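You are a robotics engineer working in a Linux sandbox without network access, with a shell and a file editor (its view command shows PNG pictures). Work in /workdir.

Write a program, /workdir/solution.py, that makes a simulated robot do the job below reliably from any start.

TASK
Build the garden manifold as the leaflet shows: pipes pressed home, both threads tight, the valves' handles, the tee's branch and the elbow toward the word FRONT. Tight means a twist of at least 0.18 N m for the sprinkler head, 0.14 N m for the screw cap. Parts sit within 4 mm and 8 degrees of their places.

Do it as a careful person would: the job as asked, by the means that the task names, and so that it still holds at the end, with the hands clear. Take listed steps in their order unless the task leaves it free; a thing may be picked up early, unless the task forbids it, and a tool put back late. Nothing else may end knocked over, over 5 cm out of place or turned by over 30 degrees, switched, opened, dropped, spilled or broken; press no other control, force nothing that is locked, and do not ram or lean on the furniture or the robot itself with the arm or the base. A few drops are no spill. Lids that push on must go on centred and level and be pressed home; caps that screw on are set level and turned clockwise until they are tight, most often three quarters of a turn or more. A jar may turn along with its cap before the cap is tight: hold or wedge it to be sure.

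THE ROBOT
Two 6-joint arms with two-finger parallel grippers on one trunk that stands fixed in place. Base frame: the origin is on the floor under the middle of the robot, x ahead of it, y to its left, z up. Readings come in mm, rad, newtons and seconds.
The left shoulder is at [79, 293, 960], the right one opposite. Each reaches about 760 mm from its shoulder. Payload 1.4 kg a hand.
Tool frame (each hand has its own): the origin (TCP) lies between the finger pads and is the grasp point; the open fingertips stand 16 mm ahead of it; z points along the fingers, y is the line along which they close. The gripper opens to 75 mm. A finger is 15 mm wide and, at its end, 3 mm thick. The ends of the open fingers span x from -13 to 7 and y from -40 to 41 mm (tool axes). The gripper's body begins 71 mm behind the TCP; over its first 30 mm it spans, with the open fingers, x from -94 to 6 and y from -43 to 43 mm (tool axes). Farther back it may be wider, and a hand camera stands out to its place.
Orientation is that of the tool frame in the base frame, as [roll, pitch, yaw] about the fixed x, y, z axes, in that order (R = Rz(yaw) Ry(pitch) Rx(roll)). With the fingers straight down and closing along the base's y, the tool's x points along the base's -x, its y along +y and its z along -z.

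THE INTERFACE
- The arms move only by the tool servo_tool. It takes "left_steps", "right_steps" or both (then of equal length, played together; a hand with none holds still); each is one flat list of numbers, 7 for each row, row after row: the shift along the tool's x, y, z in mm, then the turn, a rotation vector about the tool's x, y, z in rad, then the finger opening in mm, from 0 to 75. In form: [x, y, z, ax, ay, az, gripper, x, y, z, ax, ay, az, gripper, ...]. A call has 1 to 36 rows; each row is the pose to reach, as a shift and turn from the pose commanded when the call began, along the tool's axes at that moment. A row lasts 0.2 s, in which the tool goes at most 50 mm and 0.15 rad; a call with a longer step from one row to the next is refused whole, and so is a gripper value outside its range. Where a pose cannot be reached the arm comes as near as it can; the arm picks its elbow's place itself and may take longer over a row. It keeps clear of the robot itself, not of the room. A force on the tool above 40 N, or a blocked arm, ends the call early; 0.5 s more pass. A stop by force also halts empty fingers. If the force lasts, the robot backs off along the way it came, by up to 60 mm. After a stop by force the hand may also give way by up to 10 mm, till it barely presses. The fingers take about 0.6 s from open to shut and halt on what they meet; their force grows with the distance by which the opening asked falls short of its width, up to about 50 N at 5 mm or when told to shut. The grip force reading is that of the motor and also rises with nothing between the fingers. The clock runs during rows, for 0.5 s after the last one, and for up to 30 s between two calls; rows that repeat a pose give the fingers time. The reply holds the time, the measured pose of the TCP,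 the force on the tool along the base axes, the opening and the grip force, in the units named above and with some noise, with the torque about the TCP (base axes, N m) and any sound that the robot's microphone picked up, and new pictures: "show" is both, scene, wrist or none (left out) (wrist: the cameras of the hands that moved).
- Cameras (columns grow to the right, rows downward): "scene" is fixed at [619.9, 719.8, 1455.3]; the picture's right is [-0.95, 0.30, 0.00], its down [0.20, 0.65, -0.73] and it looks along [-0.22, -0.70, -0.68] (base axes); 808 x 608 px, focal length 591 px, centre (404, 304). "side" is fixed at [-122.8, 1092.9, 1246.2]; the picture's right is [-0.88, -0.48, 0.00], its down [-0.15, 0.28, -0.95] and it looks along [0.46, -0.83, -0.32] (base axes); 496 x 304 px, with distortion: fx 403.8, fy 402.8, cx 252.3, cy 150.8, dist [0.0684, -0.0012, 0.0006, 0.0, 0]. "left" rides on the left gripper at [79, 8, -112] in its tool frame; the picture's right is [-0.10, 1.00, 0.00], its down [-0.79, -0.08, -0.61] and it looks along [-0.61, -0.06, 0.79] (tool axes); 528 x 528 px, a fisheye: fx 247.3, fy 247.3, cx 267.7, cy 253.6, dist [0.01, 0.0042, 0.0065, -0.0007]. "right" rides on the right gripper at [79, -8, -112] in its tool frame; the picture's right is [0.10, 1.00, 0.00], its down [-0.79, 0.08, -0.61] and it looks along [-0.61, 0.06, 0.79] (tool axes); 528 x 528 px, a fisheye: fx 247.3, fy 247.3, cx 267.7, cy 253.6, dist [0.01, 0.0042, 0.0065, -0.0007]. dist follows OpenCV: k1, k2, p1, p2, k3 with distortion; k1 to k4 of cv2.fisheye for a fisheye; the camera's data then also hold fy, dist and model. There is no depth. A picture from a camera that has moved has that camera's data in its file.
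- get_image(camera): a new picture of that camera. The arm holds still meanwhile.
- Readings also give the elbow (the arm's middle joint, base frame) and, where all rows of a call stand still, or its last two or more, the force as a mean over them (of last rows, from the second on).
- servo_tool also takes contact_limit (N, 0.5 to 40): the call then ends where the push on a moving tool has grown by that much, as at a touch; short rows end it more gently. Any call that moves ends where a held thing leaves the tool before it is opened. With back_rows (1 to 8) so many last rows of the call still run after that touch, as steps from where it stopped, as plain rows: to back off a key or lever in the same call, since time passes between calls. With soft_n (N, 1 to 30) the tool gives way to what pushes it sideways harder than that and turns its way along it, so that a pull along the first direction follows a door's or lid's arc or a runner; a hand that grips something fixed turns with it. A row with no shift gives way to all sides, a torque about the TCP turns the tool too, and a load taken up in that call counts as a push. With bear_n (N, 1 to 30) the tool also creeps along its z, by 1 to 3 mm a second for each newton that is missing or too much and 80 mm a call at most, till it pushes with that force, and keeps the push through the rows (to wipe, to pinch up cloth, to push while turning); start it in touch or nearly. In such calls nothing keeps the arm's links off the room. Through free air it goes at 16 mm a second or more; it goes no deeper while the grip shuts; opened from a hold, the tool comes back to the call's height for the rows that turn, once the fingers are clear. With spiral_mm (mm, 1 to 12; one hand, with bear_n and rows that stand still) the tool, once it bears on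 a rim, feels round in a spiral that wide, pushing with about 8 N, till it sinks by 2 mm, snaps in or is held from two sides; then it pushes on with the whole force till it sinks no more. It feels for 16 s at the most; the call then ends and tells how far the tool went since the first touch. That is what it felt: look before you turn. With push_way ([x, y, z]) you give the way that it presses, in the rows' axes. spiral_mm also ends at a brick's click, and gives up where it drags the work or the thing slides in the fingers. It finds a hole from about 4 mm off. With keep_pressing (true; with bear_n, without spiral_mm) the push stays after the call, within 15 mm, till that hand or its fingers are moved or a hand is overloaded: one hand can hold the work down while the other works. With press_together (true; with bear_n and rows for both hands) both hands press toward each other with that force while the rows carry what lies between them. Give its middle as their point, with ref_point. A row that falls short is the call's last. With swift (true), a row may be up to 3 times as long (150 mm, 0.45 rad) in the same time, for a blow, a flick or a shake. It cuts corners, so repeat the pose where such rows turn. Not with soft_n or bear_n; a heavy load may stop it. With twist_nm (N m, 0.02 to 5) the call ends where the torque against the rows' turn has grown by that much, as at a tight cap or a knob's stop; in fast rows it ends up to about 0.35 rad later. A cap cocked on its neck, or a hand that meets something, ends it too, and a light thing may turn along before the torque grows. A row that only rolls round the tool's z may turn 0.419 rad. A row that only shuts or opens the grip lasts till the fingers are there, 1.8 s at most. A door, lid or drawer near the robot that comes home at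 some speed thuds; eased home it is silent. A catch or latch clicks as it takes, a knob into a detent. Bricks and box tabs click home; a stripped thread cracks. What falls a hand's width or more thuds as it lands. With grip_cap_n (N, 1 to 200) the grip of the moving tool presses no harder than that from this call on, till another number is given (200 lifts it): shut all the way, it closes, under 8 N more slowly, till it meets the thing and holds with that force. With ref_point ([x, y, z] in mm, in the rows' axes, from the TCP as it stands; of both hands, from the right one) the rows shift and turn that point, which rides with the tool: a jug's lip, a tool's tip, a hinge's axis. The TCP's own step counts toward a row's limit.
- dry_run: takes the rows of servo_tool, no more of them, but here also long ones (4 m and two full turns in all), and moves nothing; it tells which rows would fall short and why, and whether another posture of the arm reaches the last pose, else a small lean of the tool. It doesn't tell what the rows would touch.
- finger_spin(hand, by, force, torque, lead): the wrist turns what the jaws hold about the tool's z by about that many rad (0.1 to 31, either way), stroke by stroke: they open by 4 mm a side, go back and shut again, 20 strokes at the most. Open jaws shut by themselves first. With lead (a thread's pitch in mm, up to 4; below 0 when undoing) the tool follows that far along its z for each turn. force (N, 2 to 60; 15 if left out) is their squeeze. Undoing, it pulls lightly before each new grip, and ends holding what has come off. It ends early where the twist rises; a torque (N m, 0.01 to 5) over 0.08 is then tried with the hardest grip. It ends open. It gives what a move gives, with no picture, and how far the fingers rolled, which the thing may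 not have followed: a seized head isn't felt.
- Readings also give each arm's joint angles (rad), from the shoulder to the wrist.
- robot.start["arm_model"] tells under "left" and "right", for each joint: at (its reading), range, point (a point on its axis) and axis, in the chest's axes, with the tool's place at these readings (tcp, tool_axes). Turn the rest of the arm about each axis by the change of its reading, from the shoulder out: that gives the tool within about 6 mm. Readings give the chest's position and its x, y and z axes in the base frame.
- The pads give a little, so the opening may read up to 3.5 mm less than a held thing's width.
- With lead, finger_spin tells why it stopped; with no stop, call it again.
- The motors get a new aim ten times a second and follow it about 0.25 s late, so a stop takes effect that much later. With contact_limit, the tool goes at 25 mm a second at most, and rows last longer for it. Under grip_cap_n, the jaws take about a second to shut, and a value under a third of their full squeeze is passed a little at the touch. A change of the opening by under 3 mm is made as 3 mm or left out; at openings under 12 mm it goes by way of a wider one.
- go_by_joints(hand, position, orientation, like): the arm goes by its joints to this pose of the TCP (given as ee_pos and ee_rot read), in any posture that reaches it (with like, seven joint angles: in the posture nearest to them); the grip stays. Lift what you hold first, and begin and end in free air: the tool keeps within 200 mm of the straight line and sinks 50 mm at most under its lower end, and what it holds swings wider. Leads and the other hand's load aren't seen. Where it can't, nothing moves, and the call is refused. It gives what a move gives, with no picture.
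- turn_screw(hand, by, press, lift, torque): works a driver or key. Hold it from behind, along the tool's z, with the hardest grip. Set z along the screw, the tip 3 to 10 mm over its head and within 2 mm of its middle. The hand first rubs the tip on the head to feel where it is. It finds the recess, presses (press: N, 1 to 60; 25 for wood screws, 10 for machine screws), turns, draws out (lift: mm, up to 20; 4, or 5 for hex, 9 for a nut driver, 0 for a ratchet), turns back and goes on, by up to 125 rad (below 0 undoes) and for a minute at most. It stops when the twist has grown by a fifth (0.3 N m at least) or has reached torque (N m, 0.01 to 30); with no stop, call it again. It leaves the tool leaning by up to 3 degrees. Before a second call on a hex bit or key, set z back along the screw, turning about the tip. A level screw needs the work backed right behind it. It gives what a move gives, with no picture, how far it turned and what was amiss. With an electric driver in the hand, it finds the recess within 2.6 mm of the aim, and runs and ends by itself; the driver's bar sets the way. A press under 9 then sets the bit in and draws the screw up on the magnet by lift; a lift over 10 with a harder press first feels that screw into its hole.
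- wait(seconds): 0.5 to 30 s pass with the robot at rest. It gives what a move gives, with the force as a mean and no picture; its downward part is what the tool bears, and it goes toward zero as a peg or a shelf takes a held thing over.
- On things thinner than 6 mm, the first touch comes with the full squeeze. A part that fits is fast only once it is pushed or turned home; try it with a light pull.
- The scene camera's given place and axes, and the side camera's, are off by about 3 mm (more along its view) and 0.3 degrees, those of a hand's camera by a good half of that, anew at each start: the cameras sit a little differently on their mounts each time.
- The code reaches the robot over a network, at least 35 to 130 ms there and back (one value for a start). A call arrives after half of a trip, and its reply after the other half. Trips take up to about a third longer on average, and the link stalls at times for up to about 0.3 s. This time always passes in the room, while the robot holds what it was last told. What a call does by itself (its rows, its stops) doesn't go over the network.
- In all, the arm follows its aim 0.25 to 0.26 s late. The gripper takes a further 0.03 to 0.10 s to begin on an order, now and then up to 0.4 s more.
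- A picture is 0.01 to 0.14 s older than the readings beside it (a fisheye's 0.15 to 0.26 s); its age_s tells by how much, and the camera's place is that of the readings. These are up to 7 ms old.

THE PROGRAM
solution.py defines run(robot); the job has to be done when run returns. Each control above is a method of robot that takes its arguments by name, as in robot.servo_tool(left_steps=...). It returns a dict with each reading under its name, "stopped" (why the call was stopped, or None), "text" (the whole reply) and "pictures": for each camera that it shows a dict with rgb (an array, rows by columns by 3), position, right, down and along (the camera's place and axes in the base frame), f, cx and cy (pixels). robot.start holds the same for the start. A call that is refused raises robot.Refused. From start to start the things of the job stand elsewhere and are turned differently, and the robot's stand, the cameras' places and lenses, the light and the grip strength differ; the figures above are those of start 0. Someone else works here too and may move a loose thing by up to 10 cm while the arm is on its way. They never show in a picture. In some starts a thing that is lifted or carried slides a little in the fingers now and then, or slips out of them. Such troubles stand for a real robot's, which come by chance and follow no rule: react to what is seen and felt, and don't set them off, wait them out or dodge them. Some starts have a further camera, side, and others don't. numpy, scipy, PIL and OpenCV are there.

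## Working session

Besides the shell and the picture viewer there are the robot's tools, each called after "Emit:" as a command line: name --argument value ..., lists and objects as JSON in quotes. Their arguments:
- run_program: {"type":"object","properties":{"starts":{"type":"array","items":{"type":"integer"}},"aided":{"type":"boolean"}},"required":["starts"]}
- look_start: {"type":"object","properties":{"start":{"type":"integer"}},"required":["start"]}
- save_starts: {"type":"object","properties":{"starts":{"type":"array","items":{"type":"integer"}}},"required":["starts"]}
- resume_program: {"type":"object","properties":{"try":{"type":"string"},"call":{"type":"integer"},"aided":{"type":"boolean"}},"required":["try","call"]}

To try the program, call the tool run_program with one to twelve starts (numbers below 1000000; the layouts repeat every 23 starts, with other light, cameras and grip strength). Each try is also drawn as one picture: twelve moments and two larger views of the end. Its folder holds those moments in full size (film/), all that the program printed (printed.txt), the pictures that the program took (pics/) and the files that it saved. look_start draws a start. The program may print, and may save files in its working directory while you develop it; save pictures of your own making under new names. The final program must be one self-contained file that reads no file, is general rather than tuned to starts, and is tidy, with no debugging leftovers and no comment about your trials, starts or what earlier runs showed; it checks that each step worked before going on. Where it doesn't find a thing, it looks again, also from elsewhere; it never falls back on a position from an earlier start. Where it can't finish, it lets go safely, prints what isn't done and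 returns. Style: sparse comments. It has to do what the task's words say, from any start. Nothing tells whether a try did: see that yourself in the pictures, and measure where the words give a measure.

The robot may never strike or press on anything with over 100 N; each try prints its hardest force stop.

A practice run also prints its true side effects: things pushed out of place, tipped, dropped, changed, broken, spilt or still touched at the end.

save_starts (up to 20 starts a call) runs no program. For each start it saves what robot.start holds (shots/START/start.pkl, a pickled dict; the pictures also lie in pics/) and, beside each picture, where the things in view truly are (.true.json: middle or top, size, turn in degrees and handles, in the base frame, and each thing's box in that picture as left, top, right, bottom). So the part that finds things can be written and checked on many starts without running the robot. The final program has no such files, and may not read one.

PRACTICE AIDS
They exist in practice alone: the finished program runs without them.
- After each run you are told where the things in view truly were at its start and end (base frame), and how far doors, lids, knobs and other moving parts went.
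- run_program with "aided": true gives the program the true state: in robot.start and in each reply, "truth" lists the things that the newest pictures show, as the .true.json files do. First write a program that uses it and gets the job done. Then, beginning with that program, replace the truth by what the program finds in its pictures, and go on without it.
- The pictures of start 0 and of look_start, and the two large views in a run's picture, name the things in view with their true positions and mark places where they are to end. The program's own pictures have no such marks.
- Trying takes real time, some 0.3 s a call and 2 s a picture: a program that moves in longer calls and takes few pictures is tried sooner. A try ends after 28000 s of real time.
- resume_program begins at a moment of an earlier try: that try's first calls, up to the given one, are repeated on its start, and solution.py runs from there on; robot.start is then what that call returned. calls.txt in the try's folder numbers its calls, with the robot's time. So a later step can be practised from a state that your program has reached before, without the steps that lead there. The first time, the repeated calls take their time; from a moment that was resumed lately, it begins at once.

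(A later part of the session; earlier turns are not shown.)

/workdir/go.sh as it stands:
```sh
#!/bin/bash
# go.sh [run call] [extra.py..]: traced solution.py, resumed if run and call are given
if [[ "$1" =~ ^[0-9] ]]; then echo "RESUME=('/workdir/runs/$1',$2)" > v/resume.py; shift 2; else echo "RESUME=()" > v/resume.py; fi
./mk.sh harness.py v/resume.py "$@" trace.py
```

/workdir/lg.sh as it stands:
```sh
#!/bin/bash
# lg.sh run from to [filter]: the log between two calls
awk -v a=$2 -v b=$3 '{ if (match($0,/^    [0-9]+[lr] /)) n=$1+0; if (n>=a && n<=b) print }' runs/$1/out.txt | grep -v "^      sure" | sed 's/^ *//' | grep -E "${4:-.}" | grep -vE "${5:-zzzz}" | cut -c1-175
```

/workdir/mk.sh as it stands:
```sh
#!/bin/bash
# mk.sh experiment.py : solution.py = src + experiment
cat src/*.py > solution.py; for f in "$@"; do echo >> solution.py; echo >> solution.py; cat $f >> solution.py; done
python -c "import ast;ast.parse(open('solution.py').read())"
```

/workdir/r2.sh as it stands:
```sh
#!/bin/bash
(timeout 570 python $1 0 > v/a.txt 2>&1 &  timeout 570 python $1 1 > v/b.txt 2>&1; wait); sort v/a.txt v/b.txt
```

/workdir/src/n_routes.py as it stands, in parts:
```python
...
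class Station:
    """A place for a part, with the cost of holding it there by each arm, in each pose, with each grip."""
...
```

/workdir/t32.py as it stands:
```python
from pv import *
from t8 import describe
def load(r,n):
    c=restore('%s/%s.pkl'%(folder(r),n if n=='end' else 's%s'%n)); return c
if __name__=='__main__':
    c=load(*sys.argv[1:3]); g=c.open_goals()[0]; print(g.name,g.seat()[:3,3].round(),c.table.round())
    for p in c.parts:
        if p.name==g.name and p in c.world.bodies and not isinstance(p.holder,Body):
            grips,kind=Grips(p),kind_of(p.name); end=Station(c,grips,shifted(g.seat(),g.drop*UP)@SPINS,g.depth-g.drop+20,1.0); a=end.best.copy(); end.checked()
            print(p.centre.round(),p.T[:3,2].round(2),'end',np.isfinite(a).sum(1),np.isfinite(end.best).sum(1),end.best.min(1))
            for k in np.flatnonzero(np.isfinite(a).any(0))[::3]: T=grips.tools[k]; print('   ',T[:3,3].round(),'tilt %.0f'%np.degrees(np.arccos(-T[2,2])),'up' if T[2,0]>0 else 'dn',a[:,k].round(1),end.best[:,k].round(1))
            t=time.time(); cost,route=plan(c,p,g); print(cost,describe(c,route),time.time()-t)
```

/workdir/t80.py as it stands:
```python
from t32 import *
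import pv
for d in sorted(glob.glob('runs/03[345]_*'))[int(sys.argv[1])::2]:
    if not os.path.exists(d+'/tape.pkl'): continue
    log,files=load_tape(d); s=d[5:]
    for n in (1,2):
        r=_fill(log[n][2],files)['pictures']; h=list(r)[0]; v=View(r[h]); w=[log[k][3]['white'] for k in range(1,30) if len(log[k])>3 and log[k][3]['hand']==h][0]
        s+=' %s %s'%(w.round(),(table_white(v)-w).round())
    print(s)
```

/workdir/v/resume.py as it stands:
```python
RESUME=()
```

```bash
cd /workdir; sed -i 's/_fill/fill/' t80.py; ./r2.sh t80.py
```

```text
033_start130 [208. 208. 189.] [-0. -0. -0.] [208. 201. 180.] [1. 1. 1.]
033_start135 [257. 236. 207.] [0. 0. 0.] [258. 259. 235.] [-2. -2. -0.]
033_start144 [152. 145. 129.] [ 0.  0. -0.] [194. 182. 160.] [-0. -0. -0.]
034_start162 [237. 218. 188.] [0. 0. 0.] [256. 239. 209.] [0. 0. 0.]
034_start164 [219. 207. 179.] [0. 0. 0.] [200. 188. 163.] [1. 1. 1.]
034_start166 [246. 256. 246.] [-0. -0.  0.] [227. 225. 212.] [1. 1. 1.]
034_start167 [240. 228. 197.] [ 0.  0. -0.] [204. 190. 161.] [0. 0. 0.]
034_start172 [234. 222. 192.] [-0. -0.  0.] [214. 216. 201.] [-0.  0.  0.]
034_start173 [227. 221. 191.] [-0. -0. -0.] [244. 241. 216.] [0. 0. 0.]
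034_start177 [240. 231. 208.] [-0. -0.  0.] [238. 232. 213.] [1. 1. 1.]
034_start179 [189. 179. 160.] [-0. -0.  0.] [195. 192. 173.] [0. 0. 0.]
034_start181 [232. 227. 204.] [-0. -0.  0.] [211. 222. 210.] [0. 1. 1.]
034_start183 [239. 224. 192.] [0. 0. 0.] [225. 211. 184.] [1. 1. 1.]
035_start184 [227. 221. 197.] [0. 0. 0.] [245. 233. 203.] [1. 1. 1.]
035_start188 [253. 226. 194.] [0. 0. 0.] [211. 215. 208.] [1. 1. 2.]
035_start191 [198. 193. 183.] [-0. -0.  0.] [214. 208. 196.] [1. 1. 1.]
035_start192 [199. 186. 161.] [0. 0. 0.] [202. 190. 161.] [0. 0. 0.]
035_start193 [232. 222. 199.] [-0. -0.  0.] [204. 200. 187.] [1. 1. 1.]
035_start196 [186. 174. 163.] [-0.  0.  0.] [191. 190. 183.] [0. 0. 0.]
035_start197 [254. 244. 219.] [0. 0. 0.] [277. 256. 202.] [-27.  -7.  30.]
035_start199 [181. 175. 151.] [-0. -0. -0.] [260. 250. 208.] [-1. -0.  0.]
035_start200 [217. 215. 203.] [-0. -0.  0.] [244. 245. 231.] [1. 1. 1.]
035_start201 [230. 220. 192.] [ 0.  0. -0.] [213. 210. 187.] [0. 1. 1.]
035_start203 [220. 218. 206.] [ 0. -0.  0.] [254. 244. 228.] [1. 1. 2.]
035_start205 [213. 207. 185.] [-0. -0. -0.] [211. 208. 187.] [0. 0. 0.]
```

```bash
cd /workdir; for r in 184 188 191 193 196 199 200 201 203; do echo "== $r"; grep -E "TROUBLE|SKIPPED" runs/035_start$r/out.txt | cut -c1-110 | uniq -f3 | head -12; done
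```

```text
== 184
!!TROUBLE enter 412 the right arm was stopped on its way
!!TROUBLE leave 552 the washer is not seen in its place
!!TROUBLE reach_for 560 the sprinkler head is not where it was
== 188
!!TROUBLE grab 1070 the fingers missed the stop end
== 191
!!TROUBLE enter 339 the left arm was stopped on its way
!!TROUBLE reach_for 1102 the left arm has fallen short
!!TROUBLE regrip 1245 no way to take hold of the red valve
!!SKIPPED red valve 2 no way to take hold of the red valve
== 193
!!TROUBLE reach_for 841 the right arm has fallen short
== 196
!!TROUBLE enter 1007 the elbow does not go into its place
!!TROUBLE reach_for 1158 no clear way for the right arm
== 199
== 200
== 201
!!TROUBLE leave 445 the washer is not seen in its place
== 203
!!TROUBLE enter 488 the adaptor is not seen in its place
!!TROUBLE seek 555 the adaptor was not found
!!TROUBLE reach_for 593 the adaptor is not where it was
!!TROUBLE seek 626 the adaptor was not found
```

```bash
cd /workdir; ./lg.sh 035_start184 403 420 | cut -c1-190; echo; ./lg.sh 035_start191 332 342 | cut -c1-190; echo; ./lg.sh 035_start193 838 843 | cut -c1-190;  ./lg.sh 035_start191 1099 1103 | cut -c1-190
```

```text
403r travel<reach_for g42.8 F(1 -1 -0) Tz0.05 s45 T(-0.8 0.8 1.3) t0 y-90.0
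404r _go2<reach_for g42.8 F(-1 0 1) Tz-0.03 s40 T(-0.6 0.8 1.3) t0 y-90.0
405r _go2<close_in g42.8 F(-2 -1 0) Tz0.02 s37 T(-0.5 0.8 1.3) t0 y-90.0
406r _go2<close_in g42.8 F(0 -0 0) Tz0.04 s40 T(-0.4 0.8 1.3) t0 y-90.0
407r pinch<grasp g26.0 F(-0 -0 0) Tz-0.01
408r pinch<grasp g26.0 F(2 -0 0) Tz0.04
409r _go2<take g26.0 F(0 0 -1) Tz0.00
410r watch<take g26.0 F(-0 0 -2) Tz0.00 hand(31.2 2.5 15.3) s42 T(-1.2 1.0 1.3) t1 y-90.0
>enter #410 t=961 
412r travel<enter g0.0 F(-1 -0 -0) Tz-0.02 hand(31.2 2.4 15.2) s2 T(-71.6 -28.0 -87.3) t90 y-84.0
412r travel<enter g0.0 F(-1 -0 -0) Tz-0.02 hand(31.2 2.4 15.2) s2 T(-71.6 -28.0 -87.3) t90 y-84.0 STOP stopped in row 4 (right hand): the held thing left the tool; the command
(raised: the right arm was stopped on its way)
!!TROUBLE enter 412 the right arm was stopped on its way
>recover #412 t=964 
413r recover<install g44.6 F(0 -1 0) Tz-0.04
414r travel<park g44.6 F(-0 0 -1) Tz0.01
>seek #414 t=970 
>search 414 ['blue valve'] [[477.0, -363.0], [747.0, -93.0]]
415r travel<try_view g74.7 F(-3 -0 -1) Tz0.01
416r travel<try_view g74.7 F(-2 -0 0) Tz0.05
417r travel<try_view g74.7 F(2 0 1) Tz0.02
418r travel<try_view g74.7 F(-1 1 1) Tz-0.03
find blue (539 -257)28
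419r travel<try_view g74.7 F(2 1 0) Tz0.05
420r travel<try_view g74.7 F(2 -0 0) Tz-0.02
find 
searched 26s 420 missing ['blue valve'] 
>search 420 ['blue valve'] [[345.0, -504.0], [673.0, -145.0]]

332l _go2<reach_for g42.2 F(-2 3 0) Tz-0.02 s44 T(0.1 0.1 0.8) t0 y-90.0
333l _go2<close_in g42.2 F(-2 3 2) Tz0.03 s41 T(0.2 0.1 0.8) t0 y-90.0
334l pinch<grasp g26.1 F(-1 2 1) Tz-0.02
335l pinch<grasp g26.1 F(-2 2 0) Tz0.01
336l _go2<take g26.1 F(-0 3 -2) Tz0.02
337l watch<take g26.1 F(-1 0 -2) Tz-0.02 hand(27.2 -5.8 17.4) s49 T(0.1 -0.5 -0.1) t1 y-90.0
>enter #337 t=848 
339l travel<enter g0.0 F(-0 -0 -0) Tz0.02 hand(27.2 -5.8 17.4) s1 T(99.2 -23.0 -125.1) t92 y9.0
339l travel<enter g0.0 F(-0 -0 -0) Tz0.02 hand(27.2 -5.8 17.4) s1 T(99.2 -23.0 -125.1) t92 y9.0 STOP stopped in row 4 (left hand): the held thing left the tool; the commanded 
(raised: the left arm was stopped on its way)
!!TROUBLE enter 339 the left arm was stopped on its way
>recover #339 t=852 
340l recover<install g44.6 F(-2 2 -0) Tz0.00
341l travel<park g44.6 F(1 0 0) Tz0.03
>seek #341 t=859 
>search 341 ['blue valve'] [[379.0, -341.0], [649.0, -71.0]]
342r travel<try_view g74.9 F(-2 -0 1) Tz-0.02

838r _go2<let_go g42.1 F(-0 0 -0) Tz0.03 miss(-0.4 0.0 -23.1) lean0.3 askew-1.2 s77 T(-3.3 1.7 0.3) t1 y-93.0 |32 T(-0.5 2.2 1.5) t0 y-93.0
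839l second_look<leave g75.0 F(-2 1 0) Tz-0.01 miss(-0.5 0.0 -23.0) lean0.2 askew-1.2 s56 T(-3.3 1.8 0.2) t1 y-93.0 |56 T(-0.7 2.2 1.4) t0 y-93.0
fitted elbow True sure 49 miss (-0.4 0.0 -23.0) askew -1.3  T(-3.8 1.8 0.1) t1 y-93.0 |  T(-0.7 2.2 1.4) t0 y-93.0
>install #839 t=1840 == stop end
>grab #839 t=1840 stop end R at(336 -301 735) axis(-0.8 0.5 -0.0) tilt38 reach260 grip(6 0 19) cost0.6 play16
>reach_for #839 t=1840 
840l travel<park g75.0 F(-1 -1 -2) Tz-0.02
841r travel<reach_for g42.1 F(0 0 1) Tz0.03 s0 T(1.1 1.9 -0.9) t90 y-124.0
!!TROUBLE reach_for 841 the right arm has fallen short
>recover #841 t=1852 
842r travel<park g42.1 F(0 -0 -0) Tz-0.05
>grab #842 t=1856 stop end R at(336 -301 735) axis(-0.8 0.5 -0.0) tilt15 reach262 grip(7 0 17) cost0.5 play16
>reach_for #842 t=1856 
843r travel<reach_for g42.1 F(-1 -0 1) Tz0.03 s40 T(0.9 2.1 -0.9) t90 y-124.0
1099r second_look<leave g74.9 F(-1 0 0) Tz0.01 miss(-0.0 0.0 -22.5) lean0.4 s67 T(-109.2 320.6 -172.7) t90 y113.0 |57 T(-1.4 -0.4 0.5) t0 y-90.0
fitted stub pipe True sure 16 miss (-0.1 0.0 -23.7) askew -0.0  T(-109.1 320.5 -171.5) t90 y113.0 |  T(-1.4 -0.4 0.5) t0 y-90.0
>install #1099 t=2243 == stub pipe
>grab #1099 t=2243 stub pipe L at(364 455 740) axis(-0.9 -0.4 0.0) tilt29 reach295 grip(6 0 46) cost0.7 play16
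>reach_for #1099 t=2243 
1100r travel<park g74.9 F(2 -0 1) Tz0.01
1102l travel<reach_for g37.0 F(0 -1 1) Tz0.01 s0 T(-1.8 -0.8 0.2) t90 y113.0
!!TROUBLE reach_for 1102 the left arm has fallen short
>recover #1102 t=2264 
1103l travel<park g37.0 F(0 0 -1) Tz0.00
>grab #1103 t=2268 stub pipe L at(307 431 740) axis(0.9 0.4 -0.0) tilt22 reach324 grip(-7 0 45) cost0.8 play16
>reach_for #1103 t=2268 
```

```bash
cd /workdir; ./lg.sh 035_start184 536 600 | cut -c1-180; echo; ./lg.sh 035_start201 440 462 | cut -c1-180
```

```text
536r second_look<hook_on g74.7 F(-2 -1 0) Tz0.00 miss(-1.5 1.4 12.2) lean20.1 hand(5.1 13.1 15.6) s65 T(0.4 -0.0 1.1) t20 y-17.0 |67 T(2.6 1.0 0.9) t0 y-92.0
537l _go2<close_in g3.1 F(1 -0 0) Tz0.01 miss(-1.6 1.0 7.1) lean20.2 hand(5.1 13.0 15.6) s70 T(0.4 0.2 1.3) t20 y-17.0 |65 T(2.5 0.9 1.0) t0 y-92.0
538l _go2<close_in g3.1 F(0 -0 0) Tz-0.01 miss(-0.8 1.3 7.3) lean20.0 hand(5.1 13.0 15.6) s71 T(0.7 -0.0 1.1) t20 y-17.0 |62 T(2.5 1.0 0.9) t0 y-92.0
539l touch<hook_on g3.1 F(-1 0 1) Tz0.01 miss(0.4 1.9 -0.9) lean20.0
>seat_washer #539 t=1340 
540l touch<seat_washer g3.1 F(-1 3 1) Tz0.00 miss(0.2 -2.7 -0.8) lean20.2
541l touch<seat_washer g3.1 F(0 3 2) Tz-0.01 miss(-0.1 -2.7 -2.5) lean20.1
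542l touch<seat_washer g3.1 F(-2 3 2) Tz0.04 miss(-0.3 -2.9 -2.7) lean9.3
543l touch<relax g3.1 F(-2 0 1) Tz0.02 miss(-0.1 -2.6 -2.5) lean9.2
544l seat_washer<install g10.8 F(-1 -0 0) Tz0.01 miss(1.3 -3.4 -0.8) lean9.4
545l seat_washer<install g0.0 F(-1 0 -0) Tz-0.01 miss(1.4 -3.2 -0.8) lean9.4
546l seat_washer<install g0.0 F(-1 0 0) Tz0.02 miss(1.4 -3.2 -0.8) lean9.4
547l touch<seat_washer g0.0 F(0 0 1) Tz0.02 miss(5.2 -5.0 -5.9) lean9.7
548l _go2<seat_washer g0.0 F(-0 -1 -1) Tz-0.01 miss(7.2 -6.1 10.6) lean9.8
>leave #548 t=1351 
549l touch<relax g0.0 F(-1 -0 0) Tz0.00 miss(7.0 -6.4 10.5) lean9.8
550l let_go<leave g16.1 F(1 0 -0) Tz0.01 miss(-0.2 0.0 -13.7) lean0.7
551l _go2<let_go g16.1 F(2 -1 0) Tz-0.01 miss(-0.2 -0.0 -14.0) lean0.6 s44 T(1.6 1.1 7.3) t12 y-9.0 |63 T(3.0 1.3 1.0) t0 y-92.0
552r second_look<leave g74.7 F(-1 -1 0) Tz0.01 miss(-0.2 0.0 -14.1) lean0.6 s18 T(1.4 1.0 7.3) t12 y-9.0 |62 T(2.7 1.1 0.9) t0 y-92.0
fitted washer False sure 8 miss (-0.2 0.0 -14.3) askew -0.0  T(1.3 1.0 7.4) t12 y-9.0 |  T(2.7 1.1 0.9) t0 y-92.0
(raised: the washer is not seen in its place)
!!TROUBLE leave 552 the washer is not seen in its place
>recover #552 t=1356 
553l recover<install g45.0 F(2 0 0) Tz0.04 miss(-0.2 0.0 -14.3) lean0.7
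554l travel<park g45.0 F(1 -1 0) Tz0.03 miss(-0.2 0.0 -14.3) lean0.7
555r travel<park g74.7 F(0 -0 -0) Tz0.02 miss(-0.2 0.0 -14.3) lean0.7
>find_header #555 t=1366 
556l travel<try_view g75.0 F(0 0 1) Tz-0.03
>inspect #556 t=1372 
557l travel<try_view g75.0 F(0 -0 1) Tz0.01 miss(-0.2 -0.1 -14.3) lean0.4 s36 T(1.6 0.3 7.2) t12 y-9.0 |67 T(2.5 0.5 0.6) t0 y-92.0
558l travel<try_view g75.0 F(-2 0 0) Tz-0.01 miss(-0.1 -0.2 -14.2) lean0.4 s34 T(1.6 0.5 7.3) t12 y-9.0 |59 T(2.5 0.7 0.7) t0 y-92.0
fitted washer True sure 17 miss (-0.1 -0.0 -14.2) askew -0.0  T(1.6 0.3 7.3) t12 y-9.0 |  T(2.5 0.7 0.7) t0 y-92.0
>seat_washer #558 t=1382 
>install #558 t=1382 == sprinkler head
>grab #558 t=1382 sprinkler head R at(424 -312 730) axis(0.0 0.0 1.0) tilt14 reach362 grip(-2 0 23) cost0.2 play16
>reach_for #558 t=1382 
559l travel<park g75.0 F(1 0 1) Tz0.03
560r travel<reach_for g47.7 F(0 -0 1) Tz0.01 s0 T(-4.4 -58.5 -1.2) t0 y-92.0
(raised: the sprinkler head is not where it was)
!!TROUBLE reach_for 560 the sprinkler head is not where it was
>recover #560 t=1405 
561r travel<park g47.7 F(0 0 -0) Tz-0.01
>seek #561 t=1408 
>search 561 ['sprinkler head'] [[289.0, -445.0], [559.0, -175.0]]
562r travel<try_view g74.7 F(-1 0 0) Tz0.04
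563r travel<try_view g74.7 F(-2 0 1) Tz0.03
564r travel<try_view g74.7 F(1 0 0) Tz-0.05
565r travel<try_view g74.7 F(1 -0 0) Tz-0.01
find sprin(418 -370)42
searched 4s 565 missing [] sprin(418 -370 751)
>grab #565 t=1419 sprinkler head R at(418 -370 729) axis(0.0 0.0 1.0) tilt14 reach363 grip(-2 0 23) cost0.2 play16
>reach_for #565 t=1419 
566r travel<reach_for g47.7 F(0 -0 0) Tz0.02 s58 T(0.5 1.0 -0.3) t0 y-92.0
567r _go2<reach_for g47.7 F(-1 -1 0) Tz0.03 s49 T(0.6 1.1 -0.3) t0 y-92.0
568r _go2<close_in g47.7 F(-1 -0 1) Tz0.01 s44 T(0.6 1.2 -0.4) t0 y-92.0
569r pinch<grasp g30.7 F(-2 -1 1) Tz0.00
570r pinch<grasp g30.7 F(-0 0 2) Tz-0.01
571r _go2<take g30.7 F(0 -0 -1) Tz0.01
572r watch<take g30.7 F(0 -0 -0) Tz0.03 hand(-1.7 0.2 2.0) s50 T(0.1 1.8 -0.1) t0 y-92.0
>set_down #572 t=1451 sprinkler head R at(390 0 720) axis(0.0 0.0 1.0) tilt14 reach443 grip(-2 -0 24) cost0.2 play16
573r travel<set_down g30.7 F(-2 -1 1) Tz0.00
574r watch<set_down g30.7 F(-1 0 0) Tz0.00 hand(-0.6 0.2 3.0) s60 T(1.4 -0.3 -0.2) t4 y-54.0
575r _go2<set_down g30.7 F(-1 -0 1) Tz0.02 hand(-0.3 0.2 2.6) s49 T(2.7 -0.2 -0.8) t1 y-54.0
576r touch<set_down g30.7 F(-2 -2 1) Tz0.02
577r let_go<set_down g46.5 F(-2 -1 1) Tz0.00
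578r _go2<let_go g46.5 F(1 2 -1) Tz0.02 s75 T(2.7 -0.1 -0.6) t0 y-54.0
>grab #578 t=1468 sprinkler head L at(390 1 720) axis(0.0 -0.0 1.0) tilt21 reach442 grip(-3 0 18) cost0.5 play16
>reach_for #578 t=1468 
579r travel<park g46.5 F(0 -0 0) Tz-0.03
580l travel<reach_for g48.0 F(0 0 0) Tz0.03 s74 T(2.4 2.6 -0.8) t0 y-54.0
581l _go2<reach_for g48.0 F(-2 1 1) Tz0.00 s60 T(2.4 2.6 -0.9) t0 y-54.0
582l _go2<close_in g48.0 F(-2 2 3) Tz-0.05 s43 T(2.4 2.6 -0.9) t0 y-54.0
583l _go2<close_in g48.0 F(-1 2 4) Tz-0.03 s44 T(2.4 2.5 -1.0) t0 y-54.0
584l _go2<close_in g48.0 F(0 0 4) Tz-0.03 s42 T(2.4 2.5 -1.0) t0 y-54.0
585l pinch<grasp g30.7 F(0 -0 1) Tz-0.02
586l pinch<grasp g30.7 F(1 -1 1) Tz0.01
587l _go2<take g30.7 F(0 1 -1) Tz-0.02
588l watch<take g30.7 F(0 1 -2) Tz0.01 hand(-7.1 -0.1 -0.8) s46 T(1.5 2.9 -0.2) t1 y-54.0
>enter #588 t=1492 
589l travel<enter g30.7 F(-3 0 -2) Tz-0.04 miss(-0.6 -4.1 19.0) lean0.9 hand(-6.9 -0.1 -1.0) s27 T(-1.1 0.3 2.3) t1 y5.0 |42 T(2.9 0.8 0.7) t0 y-92.0
590r travel<stand_by g74.7 F(-3 -2 -1) Tz-0.02 miss(-0.6 -4.1 19.0) lean0.9
standby 0.4s dist 277 angle 85
591l watch<review g30.7 F(-2 0 -2) Tz-0.01 miss(0.1 -3.8 18.8) lean1.0 hand(-6.7 -0.2 -0.9) s29 T(-1.2 -0.1 2.3) t1 y5.0 |40 T(3.1 0.8 0.7) t0 y-92.0
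592r second_look<watch g74.7 F(-2 -1 -1) Tz-0.04 miss(-2.0 -3.6 20.0) lean0.8 hand(-5.3 -0.1 -2.7) s76 T(0.6 -0.2 1.0) t1 y5.0 |66 T(3.1 0.9 0.7) t0 y-92.0
likeliest 0.23 vs 0.21 (2) apart 3  T(0.6 -0.2 1.0) t1 y5.0 ->  T(-0.5 -0.2 1.0) t1 y5.0
593l _go2<enter g30.7 F(-2 0 -1) Tz0.04 miss(1.5 -2.4 9.7) lean0.5 hand(-5.4 -0.1 -2.7) s26 T(1.0 -0.2 1.5) t2 y5.0 |39 T(2.9 0.9 0.8) t0 y-92.0
594r second_look<enter g74.7 F(-1 -0 -0) Tz-0.02 miss(1.3 -2.4 9.7) lean0.4 hand(-5.3 -0.0 -2.8) s77 T(1.2 -0.2 1.4) t2 y5.0 |61 T(3.0 0.9 0.8) t0 y-92.0
595l _go2<enter g30.7 F(3 -0 1) Tz-0.04 miss(-0.2 -1.1 0.4) lean0.7
596l _go2<enter g30.7 F(2 -0 1) Tz0.00 miss(0.1 -0.4 4.7) lean0.5
597l touch<enter g30.7 F(1 0 0) Tz0.02 miss(1.0 0.4 -3.3) lean0.3
>screw_tight #597 t=1516 
598l touch<screw_tight g30.7 F(1 1 2) Tz-0.02 miss(0.8 0.1 -6.3) lean0.4
599l touch<turn_part g30.7 F(-0 -0 2) Tz0.08 miss(0.6 -0.0 -6.5) lean0.5
>leave #599 t=1518 
600l touch<relax g30.7 F(-4 0 -1) Tz0.03 miss(0.5 -0.2 -6.3) lean0.5

440r touch<seat_washer g0.0 F(-0 -0 1) Tz-0.02 miss(6.5 1.1 -4.1) lean9.2
441r _go2<seat_washer g0.0 F(0 -0 -0) Tz0.00 miss(8.4 2.8 14.7) lean9.4
>leave #441 t=1011 
442r touch<relax g0.0 F(-1 -1 -1) Tz0.00 miss(7.3 2.9 14.7) lean9.3
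443r let_go<leave g16.0 F(0 -1 -1) Tz-0.03 miss(-0.1 -0.0 -13.7) lean0.5
444r _go2<let_go g16.0 F(2 2 1) Tz0.03 miss(-0.1 -0.0 -13.8) lean0.4 s16 T(-0.0 0.2 8.6) t14 y9.0 |52 T(2.7 0.5 0.6) t0 y-84.0
445l second_look<leave g75.0 F(1 0 1) Tz-0.03 miss(-0.1 -0.0 -13.8) lean0.4 s0 T(-0.1 0.0 8.6) t14 y9.0 |0 T(2.5 0.3 0.6) t0 y-84.0
fitted washer False sure 6 miss (-0.1 -0.0 -6.1) askew -0.0  T(-0.1 0.0 0.9) t14 y9.0 |  T(2.5 0.3 0.6) t0 y-84.0
(raised: the washer is not seen in its place)
!!TROUBLE leave 445 the washer is not seen in its place
>recover #445 t=1016 
446r recover<install g45.0 F(1 2 0) Tz0.02 miss(-0.1 -0.0 -6.1) lean0.4
447l travel<park g75.0 F(-0 -1 -1) Tz-0.02 miss(-0.1 -0.0 -6.1) lean0.4
448r travel<park g45.0 F(1 -1 0) Tz-0.02 miss(-0.1 -0.0 -6.1) lean0.4
>find_header #448 t=1025 
449l travel<try_view g75.0 F(-1 1 -0) Tz0.01
>inspect #449 t=1030 
450l travel<try_view g75.0 F(1 -1 1) Tz0.02 miss(-0.0 -0.3 -5.9) lean0.4 s38 T(-0.2 -0.2 0.5) t14 y9.0 |56 T(2.6 -0.1 0.5) t0 y-84.0
451l travel<try_view g75.0 F(-1 1 -1) Tz-0.05 miss(0.0 -0.2 -5.7) lean0.4 s37 T(-0.6 -0.1 0.5) t14 y9.0 |70 T(2.1 0.1 0.6) t0 y-84.0
fitted washer True sure 16 miss (-0.1 -0.0 -5.7) askew -0.0  T(-0.4 -0.3 0.6) t14 y9.0 |  T(2.1 0.1 0.6) t0 y-84.0
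>seat_washer #451 t=1039 
>install #451 t=1039 == sprinkler head
>grab #451 t=1039 sprinkler head R at(323 -406 730) axis(0.0 -0.0 1.0) tilt29 reach279 grip(-4 0 18) cost0.6 play16
>reach_for #451 t=1039 
452l travel<park g75.0 F(1 -2 -1) Tz0.01
453r travel<reach_for g48.0 F(1 -1 0) Tz-0.01 s70 T(4.9 0.6 -1.2) t0 y-94.0
454r _go2<reach_for g48.0 F(-1 -0 0) Tz0.02 s61 T(4.8 0.6 -1.2) t0 y-94.0
455r _go2<close_in g48.0 F(-1 0 1) Tz-0.02 s56 T(4.8 0.6 -1.2) t0 y-94.0
456r _go2<close_in g48.0 F(-1 1 1) Tz-0.03 s52 T(4.8 0.6 -1.2) t0 y-94.0
457r pinch<grasp g31.0 F(-0 1 -0) Tz-0.02
458r pinch<grasp g31.0 F(0 1 0) Tz-0.02
459r _go2<take g31.0 F(0 0 -1) Tz0.01
460r watch<take g31.0 F(0 -0 -2) Tz-0.03 hand(-5.6 0.2 -2.4) s54 T(3.9 0.2 -1.2) t0 y-93.0
>enter #460 t=1059 
461r travel<enter g31.0 F(0 -1 -1) Tz0.04 miss(0.3 -1.9 16.8) lean0.9 hand(-5.6 0.2 -2.2) s35 T(-0.8 -0.5 1.1) t0 y-13.0 |56 T(2.4 0.2 0.6) t0 y-84.0
462l travel<stand_by g75.0 F(0 0 0) Tz0.02 miss(0.3 -1.9 16.8) lean0.9
standby 1.2s dist 278 angle 122
```

```bash
cd /workdir; cat > v/p1.py <<'EOF'
SKIP=True
LEAFLET=[('short pipe',2),('red valve',2),('stub pipe',2),('elbow',2)]
_ch=Station.charge
def _ch2(self,cost):
    if self.grips.part.name=='elbow' and np.shape(cost)==(24,1): cost=np.where(np.arange(24)==3,0,30.)[:,None]
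    _ch(self,cost)
Station.charge=_ch2
EOF
./go.sh v/p1.py; cp -r src v/src_ctx18a
```

```text
(no output)
```

Emit:
run_program --starts '[192,197]' --aided true

```text
start 192: the program ran to its end; ended at 635 s after 224 calls; force stops 0; side effects: none; picture: runs/036_start192/film.png
truly, at the start (base frame, mm): manifold header middle [509.0, 115.0, 767.0], turned -95.0 degrees; threaded adaptor middle [378.0, -100.0, 743.0], turned -50.0 degrees; rubber washer middle [377.0, -206.0, 738.0], turned -90.0 degrees; blue-handled stop valve middle [552.0, -206.0, 768.0], turned -90.0 degrees; red-handled stop valve middle [552.0, -261.0, 768.0], turned -90.0 degrees; banded tee middle [548.0, -316.0, 768.0], turned -90.0 degrees; hose tail middle [469.0, -233.0, 756.0], turned -90.0 degrees; spout elbow middle [454.0, -288.0, 756.0], turned -90.0 degrees; stop end middle [365.0, -319.0, 744.0], turned 167.0 degrees; long pipe middle [544.0, 460.0, 786.0], turned -90.0 degrees; short pipe middle [481.0, 460.0, 769.0], turned -90.0 degrees; short pipe middle [448.0, 396.0, 769.0], turned -90.0 degrees; long pipe middle [511.0, 396.0, 786.0], turned -90.0 degrees; sprinkler head middle [377.0, -261.0, 751.0], turned -90.0 degrees; screw cap middle [404.0, -377.0, 736.0], turned -150.0 degrees; stub pipe middle [355.0, 459.0, 760.0], turned -90.0 degrees
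truly, at the end (base frame, mm): manifold header middle [464.0, 97.0, 767.0], turned -83.0 degrees; threaded adaptor middle [378.0, -100.0, 743.0], turned -50.0 degrees; rubber washer middle [377.0, -205.0, 738.0], turned -90.0 degrees; blue-handled stop valve middle [552.0, -206.0, 768.0], turned -90.0 degrees; red-handled stop valve middle [455.0, 96.0, 866.0], turned -84.0 degrees; banded tee middle [548.0, -315.0, 768.0], turned -90.0 degrees; hose tail middle [469.0, -233.0, 756.0], turned -90.0 degrees; spout elbow middle [450.0, 96.0, 946.0], turned -85.0 degrees; stop end middle [365.0, -319.0, 744.0], turned 167.0 degrees; long pipe middle [544.0, 460.0, 786.0], turned -90.0 degrees; short pipe middle [481.0, 460.0, 769.0], turned -90.0 degrees; short pipe middle [464.0, 97.0, 810.0], turned -108.0 degrees; long pipe middle [512.0, 396.0, 786.0], turned -90.0 degrees; sprinkler head middle [377.0, -260.0, 751.0], turned -90.0 degrees; screw cap middle [404.0, -377.0, 736.0], turned -150.0 degrees; stub pipe middle [464.0, 97.0, 912.0], turned -130.0 degrees
troubles [] skipped None open []

start 197: the program ran to its end; ended at 1590 s after 323 calls; force stops 0; side effects: none; picture: runs/036_start197/film.png
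truly, at the start (base frame, mm): manifold header middle [530.0, 102.0, 767.0], turned -90.0 degrees; threaded adaptor middle [423.0, -98.0, 743.0], turned 105.0 degrees; rubber washer middle [377.0, -205.0, 738.0], turned -90.0 degrees; blue-handled stop valve middle [552.0, -206.0, 768.0], turned -90.0 degrees; red-handled stop valve middle [552.0, -260.0, 768.0], turned -90.0 degrees; banded tee middle [548.0, -316.0, 768.0], turned -90.0 degrees; hose tail middle [469.0, -233.0, 756.0], turned -90.0 degrees; spout elbow middle [454.0, -288.0, 756.0], turned -90.0 degrees; stop end middle [359.0, -307.0, 744.0], turned 17.0 degrees; long pipe middle [558.0, 473.0, 786.0], turned -84.0 degrees; short pipe middle [495.0, 466.0, 769.0], turned -84.0 degrees; short pipe middle [469.0, 399.0, 769.0], turned -84.0 degrees; long pipe middle [532.0, 406.0, 786.0], turned -84.0 degrees; sprinkler head middle [377.0, -260.0, 751.0], turned -90.0 degrees; screw cap middle [423.0, -380.0, 735.0], turned -80.0 degrees; stub pipe middle [370.0, 453.0, 760.0], turned -84.0 degrees
truly, at the end (base frame, mm): manifold header middle [495.0, 97.0, 767.0], turned -81.0 degrees; threaded adaptor middle [423.0, -98.0, 743.0], turned 105.0 degrees; rubber washer middle [377.0, -205.0, 738.0], turned -90.0 degrees; blue-handled stop valve middle [552.0, -206.0, 768.0], turned -90.0 degrees; red-handled stop valve middle [486.0, 96.0, 866.0], turned -81.0 degrees; banded tee middle [548.0, -316.0, 768.0], turned -90.0 degrees; hose tail middle [469.0, -233.0, 756.0], turned -90.0 degrees; spout elbow middle [199.0, -40.0, 59.0], turned 56.0 degrees; stop end middle [359.0, -307.0, 744.0], turned 17.0 degrees; long pipe middle [558.0, 473.0, 786.0], turned -84.0 degrees; short pipe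 middle [495.0, 466.0, 769.0], turned -84.0 degrees; short pipe middle [495.0, 97.0, 810.0], turned -118.0 degrees; long pipe middle [532.0, 406.0, 786.0], turned -84.0 degrees; sprinkler head middle [377.0, -260.0, 751.0], turned -90.0 degrees; screw cap middle [423.0, -380.0, 735.0], turned -80.0 degrees; stub pipe middle [495.0, 97.0, 912.0], turned -135.0 degrees
troubles [('elbow', 13)] skipped ['elbow'] open ['elbow']
```

```bash
cd /workdir; for r in 192 197; do awk '/>draw_header/{f=1} f&&/>grab/{exit} f' runs/036_start$r/out.txt | cut -c1-170; done; awk '/>install.*== elbow/{f=1} f' runs/036_start192/out.txt | grep -E "install|fitted|turn_part|regrip|>grab|TROUBLE|set_down" | cut -c1-170
```

```text
 >draw_header #25 t=164 
  >reach_for #25 t=164 
    26l travel<reach_for g43.0 F(1 -0 0) Tz0.02
    27l _go2<reach_for g43.0 F(-2 0 1) Tz-0.03
    28l _go2<close_in g43.0 F(-1 0 0) Tz0.00
    29l pinch<draw_header g26.7 F(-2 1 1) Tz-0.03
    30l pinch<draw_header g26.8 F(-2 0 1) Tz0.01
    31l touch<draw_header g26.5 F(3 2 -1) Tz-0.01
    32l touch<draw_header g26.4 F(2 3 0) Tz0.07
    33l touch<draw_header g26.4 F(2 4 0) Tz0.34
    34l touch<relax g26.4 F(-0 -0 0) Tz0.11
    35l let_go<draw_header g42.4 F(-1 1 0) Tz0.03
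    36l _go2<let_go g42.4 F(0 0 -0) Tz-0.01
  >find_header #36 t=189 
    37l travel<park g42.4 F(0 -1 -2) Tz0.01
    38l travel<try_view g75.0 F(-2 1 -0) Tz-0.02
 >draw_header #38 t=196 
 >draw_header #29 t=204 
  >reach_for #29 t=204 
    30l travel<reach_for g43.0 F(0 0 1) Tz0.04
    31l _go2<reach_for g43.0 F(0 0 1) Tz-0.02
    32l _go2<close_in g43.0 F(-1 1 1) Tz-0.04
    33l _go2<close_in g43.0 F(-2 0 0) Tz0.01
    34l _go2<close_in g43.0 F(-1 0 0) Tz0.00
    35l pinch<draw_header g26.9 F(-0 1 -0) Tz-0.11
    36l pinch<draw_header g26.9 F(-0 1 0) Tz-0.03
    37l touch<draw_header g26.9 F(3 1 1) Tz-0.14
    38l touch<draw_header g26.9 F(1 3 0) Tz-0.06
    39l touch<relax g26.9 F(-1 1 1) Tz-0.05
    40l let_go<draw_header g42.8 F(-0 -0 0) Tz-0.01
    41l _go2<let_go g42.8 F(1 0 -1) Tz-0.01
  >find_header #41 t=230 
    42l travel<park g42.8 F(0 1 -1) Tz0.05
    43l travel<try_view g74.8 F(-2 1 -0) Tz-0.01
    44l travel<park g74.8 F(1 0 1) Tz0.00
    45r travel<try_view g75.0 F(1 1 0) Tz0.01
 >draw_header #45 t=248 
>install #119 t=380 == elbow
 >grab #119 t=380 elbow R at(464 -288 729) axis(-0.0 -0.0 1.0) tilt39 reach403 grip(0 0 24) cost0.4 play16
    149r touch<turn_part g25.9 F(2 2 3) Tz0.01 miss(0.6 -0.2 -16.7) lean0.9 askew0.0
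   fitted elbow True sure 27 miss (-0.4 0.0 -22.6) askew -0.6  T(-3.8 0.7 -1.5) t2 y-84.0 |  T(0.6 -0.1 0.2) t0 y-83.0
   fitted elbow True sure 37 miss (-0.2 0.0 -23.1) askew 4.2  T(-2.5 -2.0 -1.0) t2 y-79.0 |  T(0.8 -1.9 0.1) t0 y-83.0
   fitted red valve True sure 44 miss (-0.2 0.0 -23.0) askew -21.6  T(-2.3 -1.4 0.5) t0 y-105.0 |  T(0.8 -1.9 0.1) t0 y-83.0
>install #160 t=473 == red valve
  >regrip #160 t=473 
   >grab #160 t=473 red valve L at(464 98 826) axis(0.0 -0.0 1.0) tilt37 reach451 grip(-4 0 76) cost0.8 play16
    170l touch<turn_part g26.0 F(2 0 1) Tz-0.03 miss(0.0 -0.3 -22.3) lean0.9 askew-0.4
   fitted red valve True sure 26 miss (-0.2 -0.0 -22.2) askew -0.0  T(-1.8 -1.3 -0.4) t0 y-84.0 |  T(0.7 -1.3 0.1) t0 y-83.0
   fitted elbow True sure 39 miss (-0.2 -0.0 -23.1) askew 24.4  T(-1.1 -1.4 -1.2) t2 y-59.0 |  T(0.9 -1.0 0.1) t0 y-83.0
   fitted red valve True sure 51 miss (-0.2 -0.0 -22.7) askew -0.7  T(-1.6 -1.1 0.3) t0 y-84.0 |  T(0.9 -1.0 0.1) t0 y-83.0
>install #177 t=520 == elbow
  >regrip #177 t=520 
   >grab #177 t=520 elbow L at(464 98 920) axis(0.0 0.0 1.0) tilt22 reach451 grip(0 0 24) cost0.6 play16
    186l touch<turn_part g25.7 F(2 -1 0) Tz0.03 miss(-0.0 1.2 -23.1) lean0.5 askew0.6
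   fitted elbow True sure 32 miss (-0.1 0.0 -24.1) askew 0.7  T(-0.2 -1.4 0.4) t1 y-82.0 |  T(0.9 -1.9 0.2) t0 y-83.0
   fitted elbow True sure 47 miss (-0.2 0.0 -23.8) askew 0.6  T(-1.2 -0.9 -0.3) t1 y-82.0 |  T(0.8 -1.1 0.2) t0 y-83.0
   fitted red valve True sure 44 miss (-0.2 0.0 -23.1) askew -8.9  T(-1.8 -1.1 0.8) t0 y-92.0 |  T(0.8 -1.1 0.2) t0 y-83.0
>install #192 t=552 == red valve
  >regrip #192 t=552 
   >grab #192 t=552 red valve L at(464 98 826) axis(0.0 -0.0 1.0) tilt37 reach451 grip(-4 1 76) cost0.9 play16
    202l touch<turn_part g25.9 F(4 0 1) Tz-0.05 miss(-0.7 -0.6 -22.6) lean0.6 askew0.0
   fitted red valve True sure 20 miss (-0.2 0.0 -21.4) askew -0.5  T(-0.9 -1.0 -1.0) t0 y-84.0 |  T(1.4 -0.9 0.1) t0 y-83.0
   fitted elbow True sure 42 miss (-0.1 0.0 -23.5) askew 8.1  T(0.1 -1.5 -1.0) t1 y-75.0 |  T(1.0 -1.2 0.2) t0 y-83.0
   fitted red valve True sure 46 miss (-0.1 0.0 -22.2) askew -1.4  T(-1.2 -1.4 0.0) t0 y-84.0 |  T(1.0 -1.2 0.2) t0 y-83.0
>install #209 t=599 == elbow
  >regrip #209 t=599 
   >grab #209 t=599 elbow L at(463 98 920) axis(0.0 -0.0 1.0) tilt22 reach451 grip(0 0 24) cost0.5 play16
    217l touch<turn_part g25.9 F(1 -1 0) Tz0.02 miss(0.6 -1.2 -22.8) lean0.3 askew-0.1
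   fitted elbow True sure 45 miss (-0.2 0.0 -23.9) askew -1.8  T(0.3 -0.2 -0.1) t2 y-85.0 |  T(1.0 -1.6 0.2) t0 y-83.0
   fitted elbow True sure 46 miss (-0.2 0.0 -23.5) askew -1.9  T(-0.7 -0.2 -0.6) t2 y-85.0 |  T(0.8 -1.0 0.2) t0 y-83.0
   fitted red valve True sure 45 miss (-0.2 0.0 -22.8) askew -1.6  T(-1.8 -1.3 0.8) t0 y-84.0 |  T(0.8 -1.0 0.2) t0 y-83.0
```

```bash
cd /workdir; awk '/>install.*== elbow/{f=1} f' runs/036_start197/out.txt | cut -c1-190 | head -50
```

```text
>install #134 t=460 == elbow
 >grab #134 t=460 elbow R at(465 -286 729) axis(-0.0 -0.0 1.0) tilt46 reach399 grip(-0 -5 29) cost0.6 play16
  >reach_for #134 t=460 
    135l travel<park g37.0 F(1 1 0) Tz0.03
    136r travel<reach_for g43.0 F(-1 1 1) Tz0.00 s35 T(1.6 -0.9 0.4) t4 y-90.0
    137r _go2<reach_for g43.0 F(-1 -1 1) Tz0.04 s26 T(1.6 -0.9 0.5) t4 y-90.0
    138r _go2<close_in g43.0 F(-1 1 0) Tz0.01 s31 T(1.5 -1.0 0.5) t4 y-90.0
    139r pinch<grasp g26.0 F(0 2 0) Tz-0.03
    140r pinch<grasp g26.0 F(-0 -0 1) Tz-0.01
    141r _go2<take g26.0 F(0 -0 -1) Tz-0.07
    142r watch<take g26.0 F(0 1 -1) Tz0.02 hand(5.9 0.3 -4.8) s38 T(0.8 -1.3 0.1) t4 y-90.0
   likeliest 0.39 vs 0.19 (1) apart 28  T(0.8 -1.3 0.1) t4 y-90.0 ->  T(-26.8 -1.1 -0.8) t4 y-90.0
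      sure elbow 18 (1)
    143r watch<take g26.0 F(-0 -0 -1) Tz-0.02 hand(-14.3 0.2 14.2) s65 T(-27.0 -1.2 -1.9) t4 y-90.0
 >enter #143 t=480 
    144r travel<enter g26.0 F(-1 -1 -1) Tz-0.02 miss(0.4 -1.6 24.8) lean0.5 askew44.5 hand(-14.3 -0.0 14.2) s56 T(-17.4 -24.2 -0.0) t2 y-36.0 |65 T(2.9 -2.7 0.4) t0 y-81.0
    145l travel<stand_by g75.0 F(0 0 1) Tz0.00 miss(0.4 -1.6 24.8) lean0.5 askew44.5
   standby 0.7s dist 241 angle 93
    146r watch<review g26.0 F(-0 0 -0) Tz-0.02 miss(0.3 -1.5 24.8) lean0.6 askew44.2 hand(-14.2 -0.1 14.2) s57 T(-17.5 -24.4 -0.1) t1 y-36.0 |64 T(2.7 -2.9 0.3) t0 y-81.0
    147l second_look<watch g75.0 F(1 0 0) Tz0.02 miss(0.1 -1.9 24.8) lean0.6 askew44.2 hand(-13.8 -0.2 13.8) s9 T(-17.2 -23.9 -0.2) t1 y-36.0 |65 T(2.7 -2.7 0.3) t0 y-81.0
   likeliest 0.31 vs 0.24 (2) apart 27  T(-17.2 -23.9 -0.2) t1 y-36.0 ->  T(-1.2 -2.3 -0.7) t1 y-36.0
      sure elbow 23 (2)
      sure header 56 (2)
    148r _go2<enter g26.0 F(-1 1 2) Tz-0.03 miss(-2.2 0.3 7.5) lean1.0 askew44.9 hand(-13.8 -0.2 13.7) s56 T(-16.3 -23.8 0.0) t2 y-35.0 |34 T(2.8 -2.8 0.3) t0 y-81.0
    149l second_look<enter g75.0 F(0 -0 1) Tz0.01 miss(-2.4 -0.1 7.6) lean1.0 askew44.9 hand(-13.7 -0.2 13.6) s9 T(-16.2 -23.6 -0.1) t2 y-35.0 |57 T(2.7 -2.8 0.3) t0 y-81.0
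    150r _go2<enter g26.0 F(0 1 0) Tz-0.02 miss(-1.2 -0.2 1.8) lean1.2 askew45.1
    151r _go2<enter g26.0 F(2 1 1) Tz-0.01 miss(-1.2 0.7 2.6) lean1.1 askew45.2
    152r _go2<enter g26.0 F(0 1 0) Tz0.03 miss(-1.0 -1.1 2.4) lean1.4 askew45.0
    153r touch<enter g26.0 F(0 2 0) Tz0.02 miss(-2.5 -1.2 -8.0) lean1.6 askew45.1
 >press_home #153 t=505 
    154r touch<sink g26.0 F(0 0 -0) Tz0.04 miss(-0.4 -0.2 -21.6) lean1.1 askew45.0
    155r review_guided<sink g26.0 F(0 1 0) Tz0.00 miss(-0.6 0.2 -21.6) lean0.7 askew45.1 hand(-13.6 -0.3 13.3) s58 T(-16.1 -22.9 0.2) t2 y-35.0 |8 T(2.7 -2.1 0.3) t0 y-81.0
    156l second_look<review_guided g75.0 F(1 1 1) Tz-0.03 miss(-0.6 0.1 -21.5) lean0.7 askew45.1 hand(-13.6 -0.3 13.4) s16 T(-16.3 -23.1 0.1) t2 y-35.0 |67 T(2.5 -2.2 0.3) t0 y-81.0
    157r touch<turn_part g26.0 F(-0 -1 0) Tz0.01 miss(0.5 -0.7 -16.1) lean0.9 askew0.0
    158r review_guided<face_front g26.0 F(-1 -1 0) Tz0.06 miss(-0.1 -0.0 -16.3) lean1.0 askew-0.1 hand(-13.2 -0.4 13.1) s58 T(-26.8 -5.3 -0.1) t2 y-80.0 |27 T(2.8 -1.7 0.4) t0 y-81.0
    159l second_look<review_guided g75.0 F(1 -0 1) Tz-0.01 miss(-0.3 -0.2 -16.4) lean1.0 askew-0.2 hand(-13.0 -0.4 12.8) s12 T(-26.5 -5.3 -0.1) t2 y-80.0 |49 T(2.9 -1.8 0.4) t0 y-81.0
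    160r pulse12<press g26.0 F(0 0 0) Tz-0.01 miss(-12.1 -10.8 -43.6) lean5.3 askew0.1
  >leave #160 t=517 
    161r touch<relax g26.0 F(0 -1 0) Tz0.03 miss(-13.6 -11.7 -45.0) lean5.6 askew0.1
    162r let_go<leave g42.1 F(-1 -1 0) Tz0.02 miss(-0.5 0.0 -22.3) lean1.2 askew0.1 HEARD thud
    163r _go2<let_go g42.1 F(0 1 0) Tz0.03 miss(-0.5 0.1 -21.6) lean1.5 askew-1.0 s10 T(-285.0 -137.0 -889.1) t90 y56.0 |75 T(2.7 -2.1 0.3) t0 y-81.0 HEARD thud
    164l second_look<leave g75.0 F(0 -1 -0) Tz0.00 miss(-0.4 0.2 -21.5) lean1.5 askew-0.7 s12 T(-285.0 -137.2 -889.2) t90 y56.0 |74 T(2.7 -2.2 0.3) t0 y-81.0
   fitted elbow False sure -8 miss (-0.4 0.2 -21.5) askew -0.7  T(-285.0 -137.2 -889.2) t90 y56.0 |  T(2.7 -2.2 0.3) t0 y-81.0
  (raised: the elbow is not seen in its place)
!!TROUBLE leave 164 the elbow is not seen in its place
 >recover #164 t=522 
    165l travel<park g75.0 F(-0 -1 -1) Tz0.00 miss(-0.4 0.2 -21.5) lean1.5 askew-0.7
    166r travel<park g42.1 F(1 -0 1) Tz-0.03 miss(-0.4 0.2 -21.5) lean1.5 askew-0.7
  >find_header #166 t=533 
    167l travel<try_view g75.0 F(0 -1 1) Tz0.00
```

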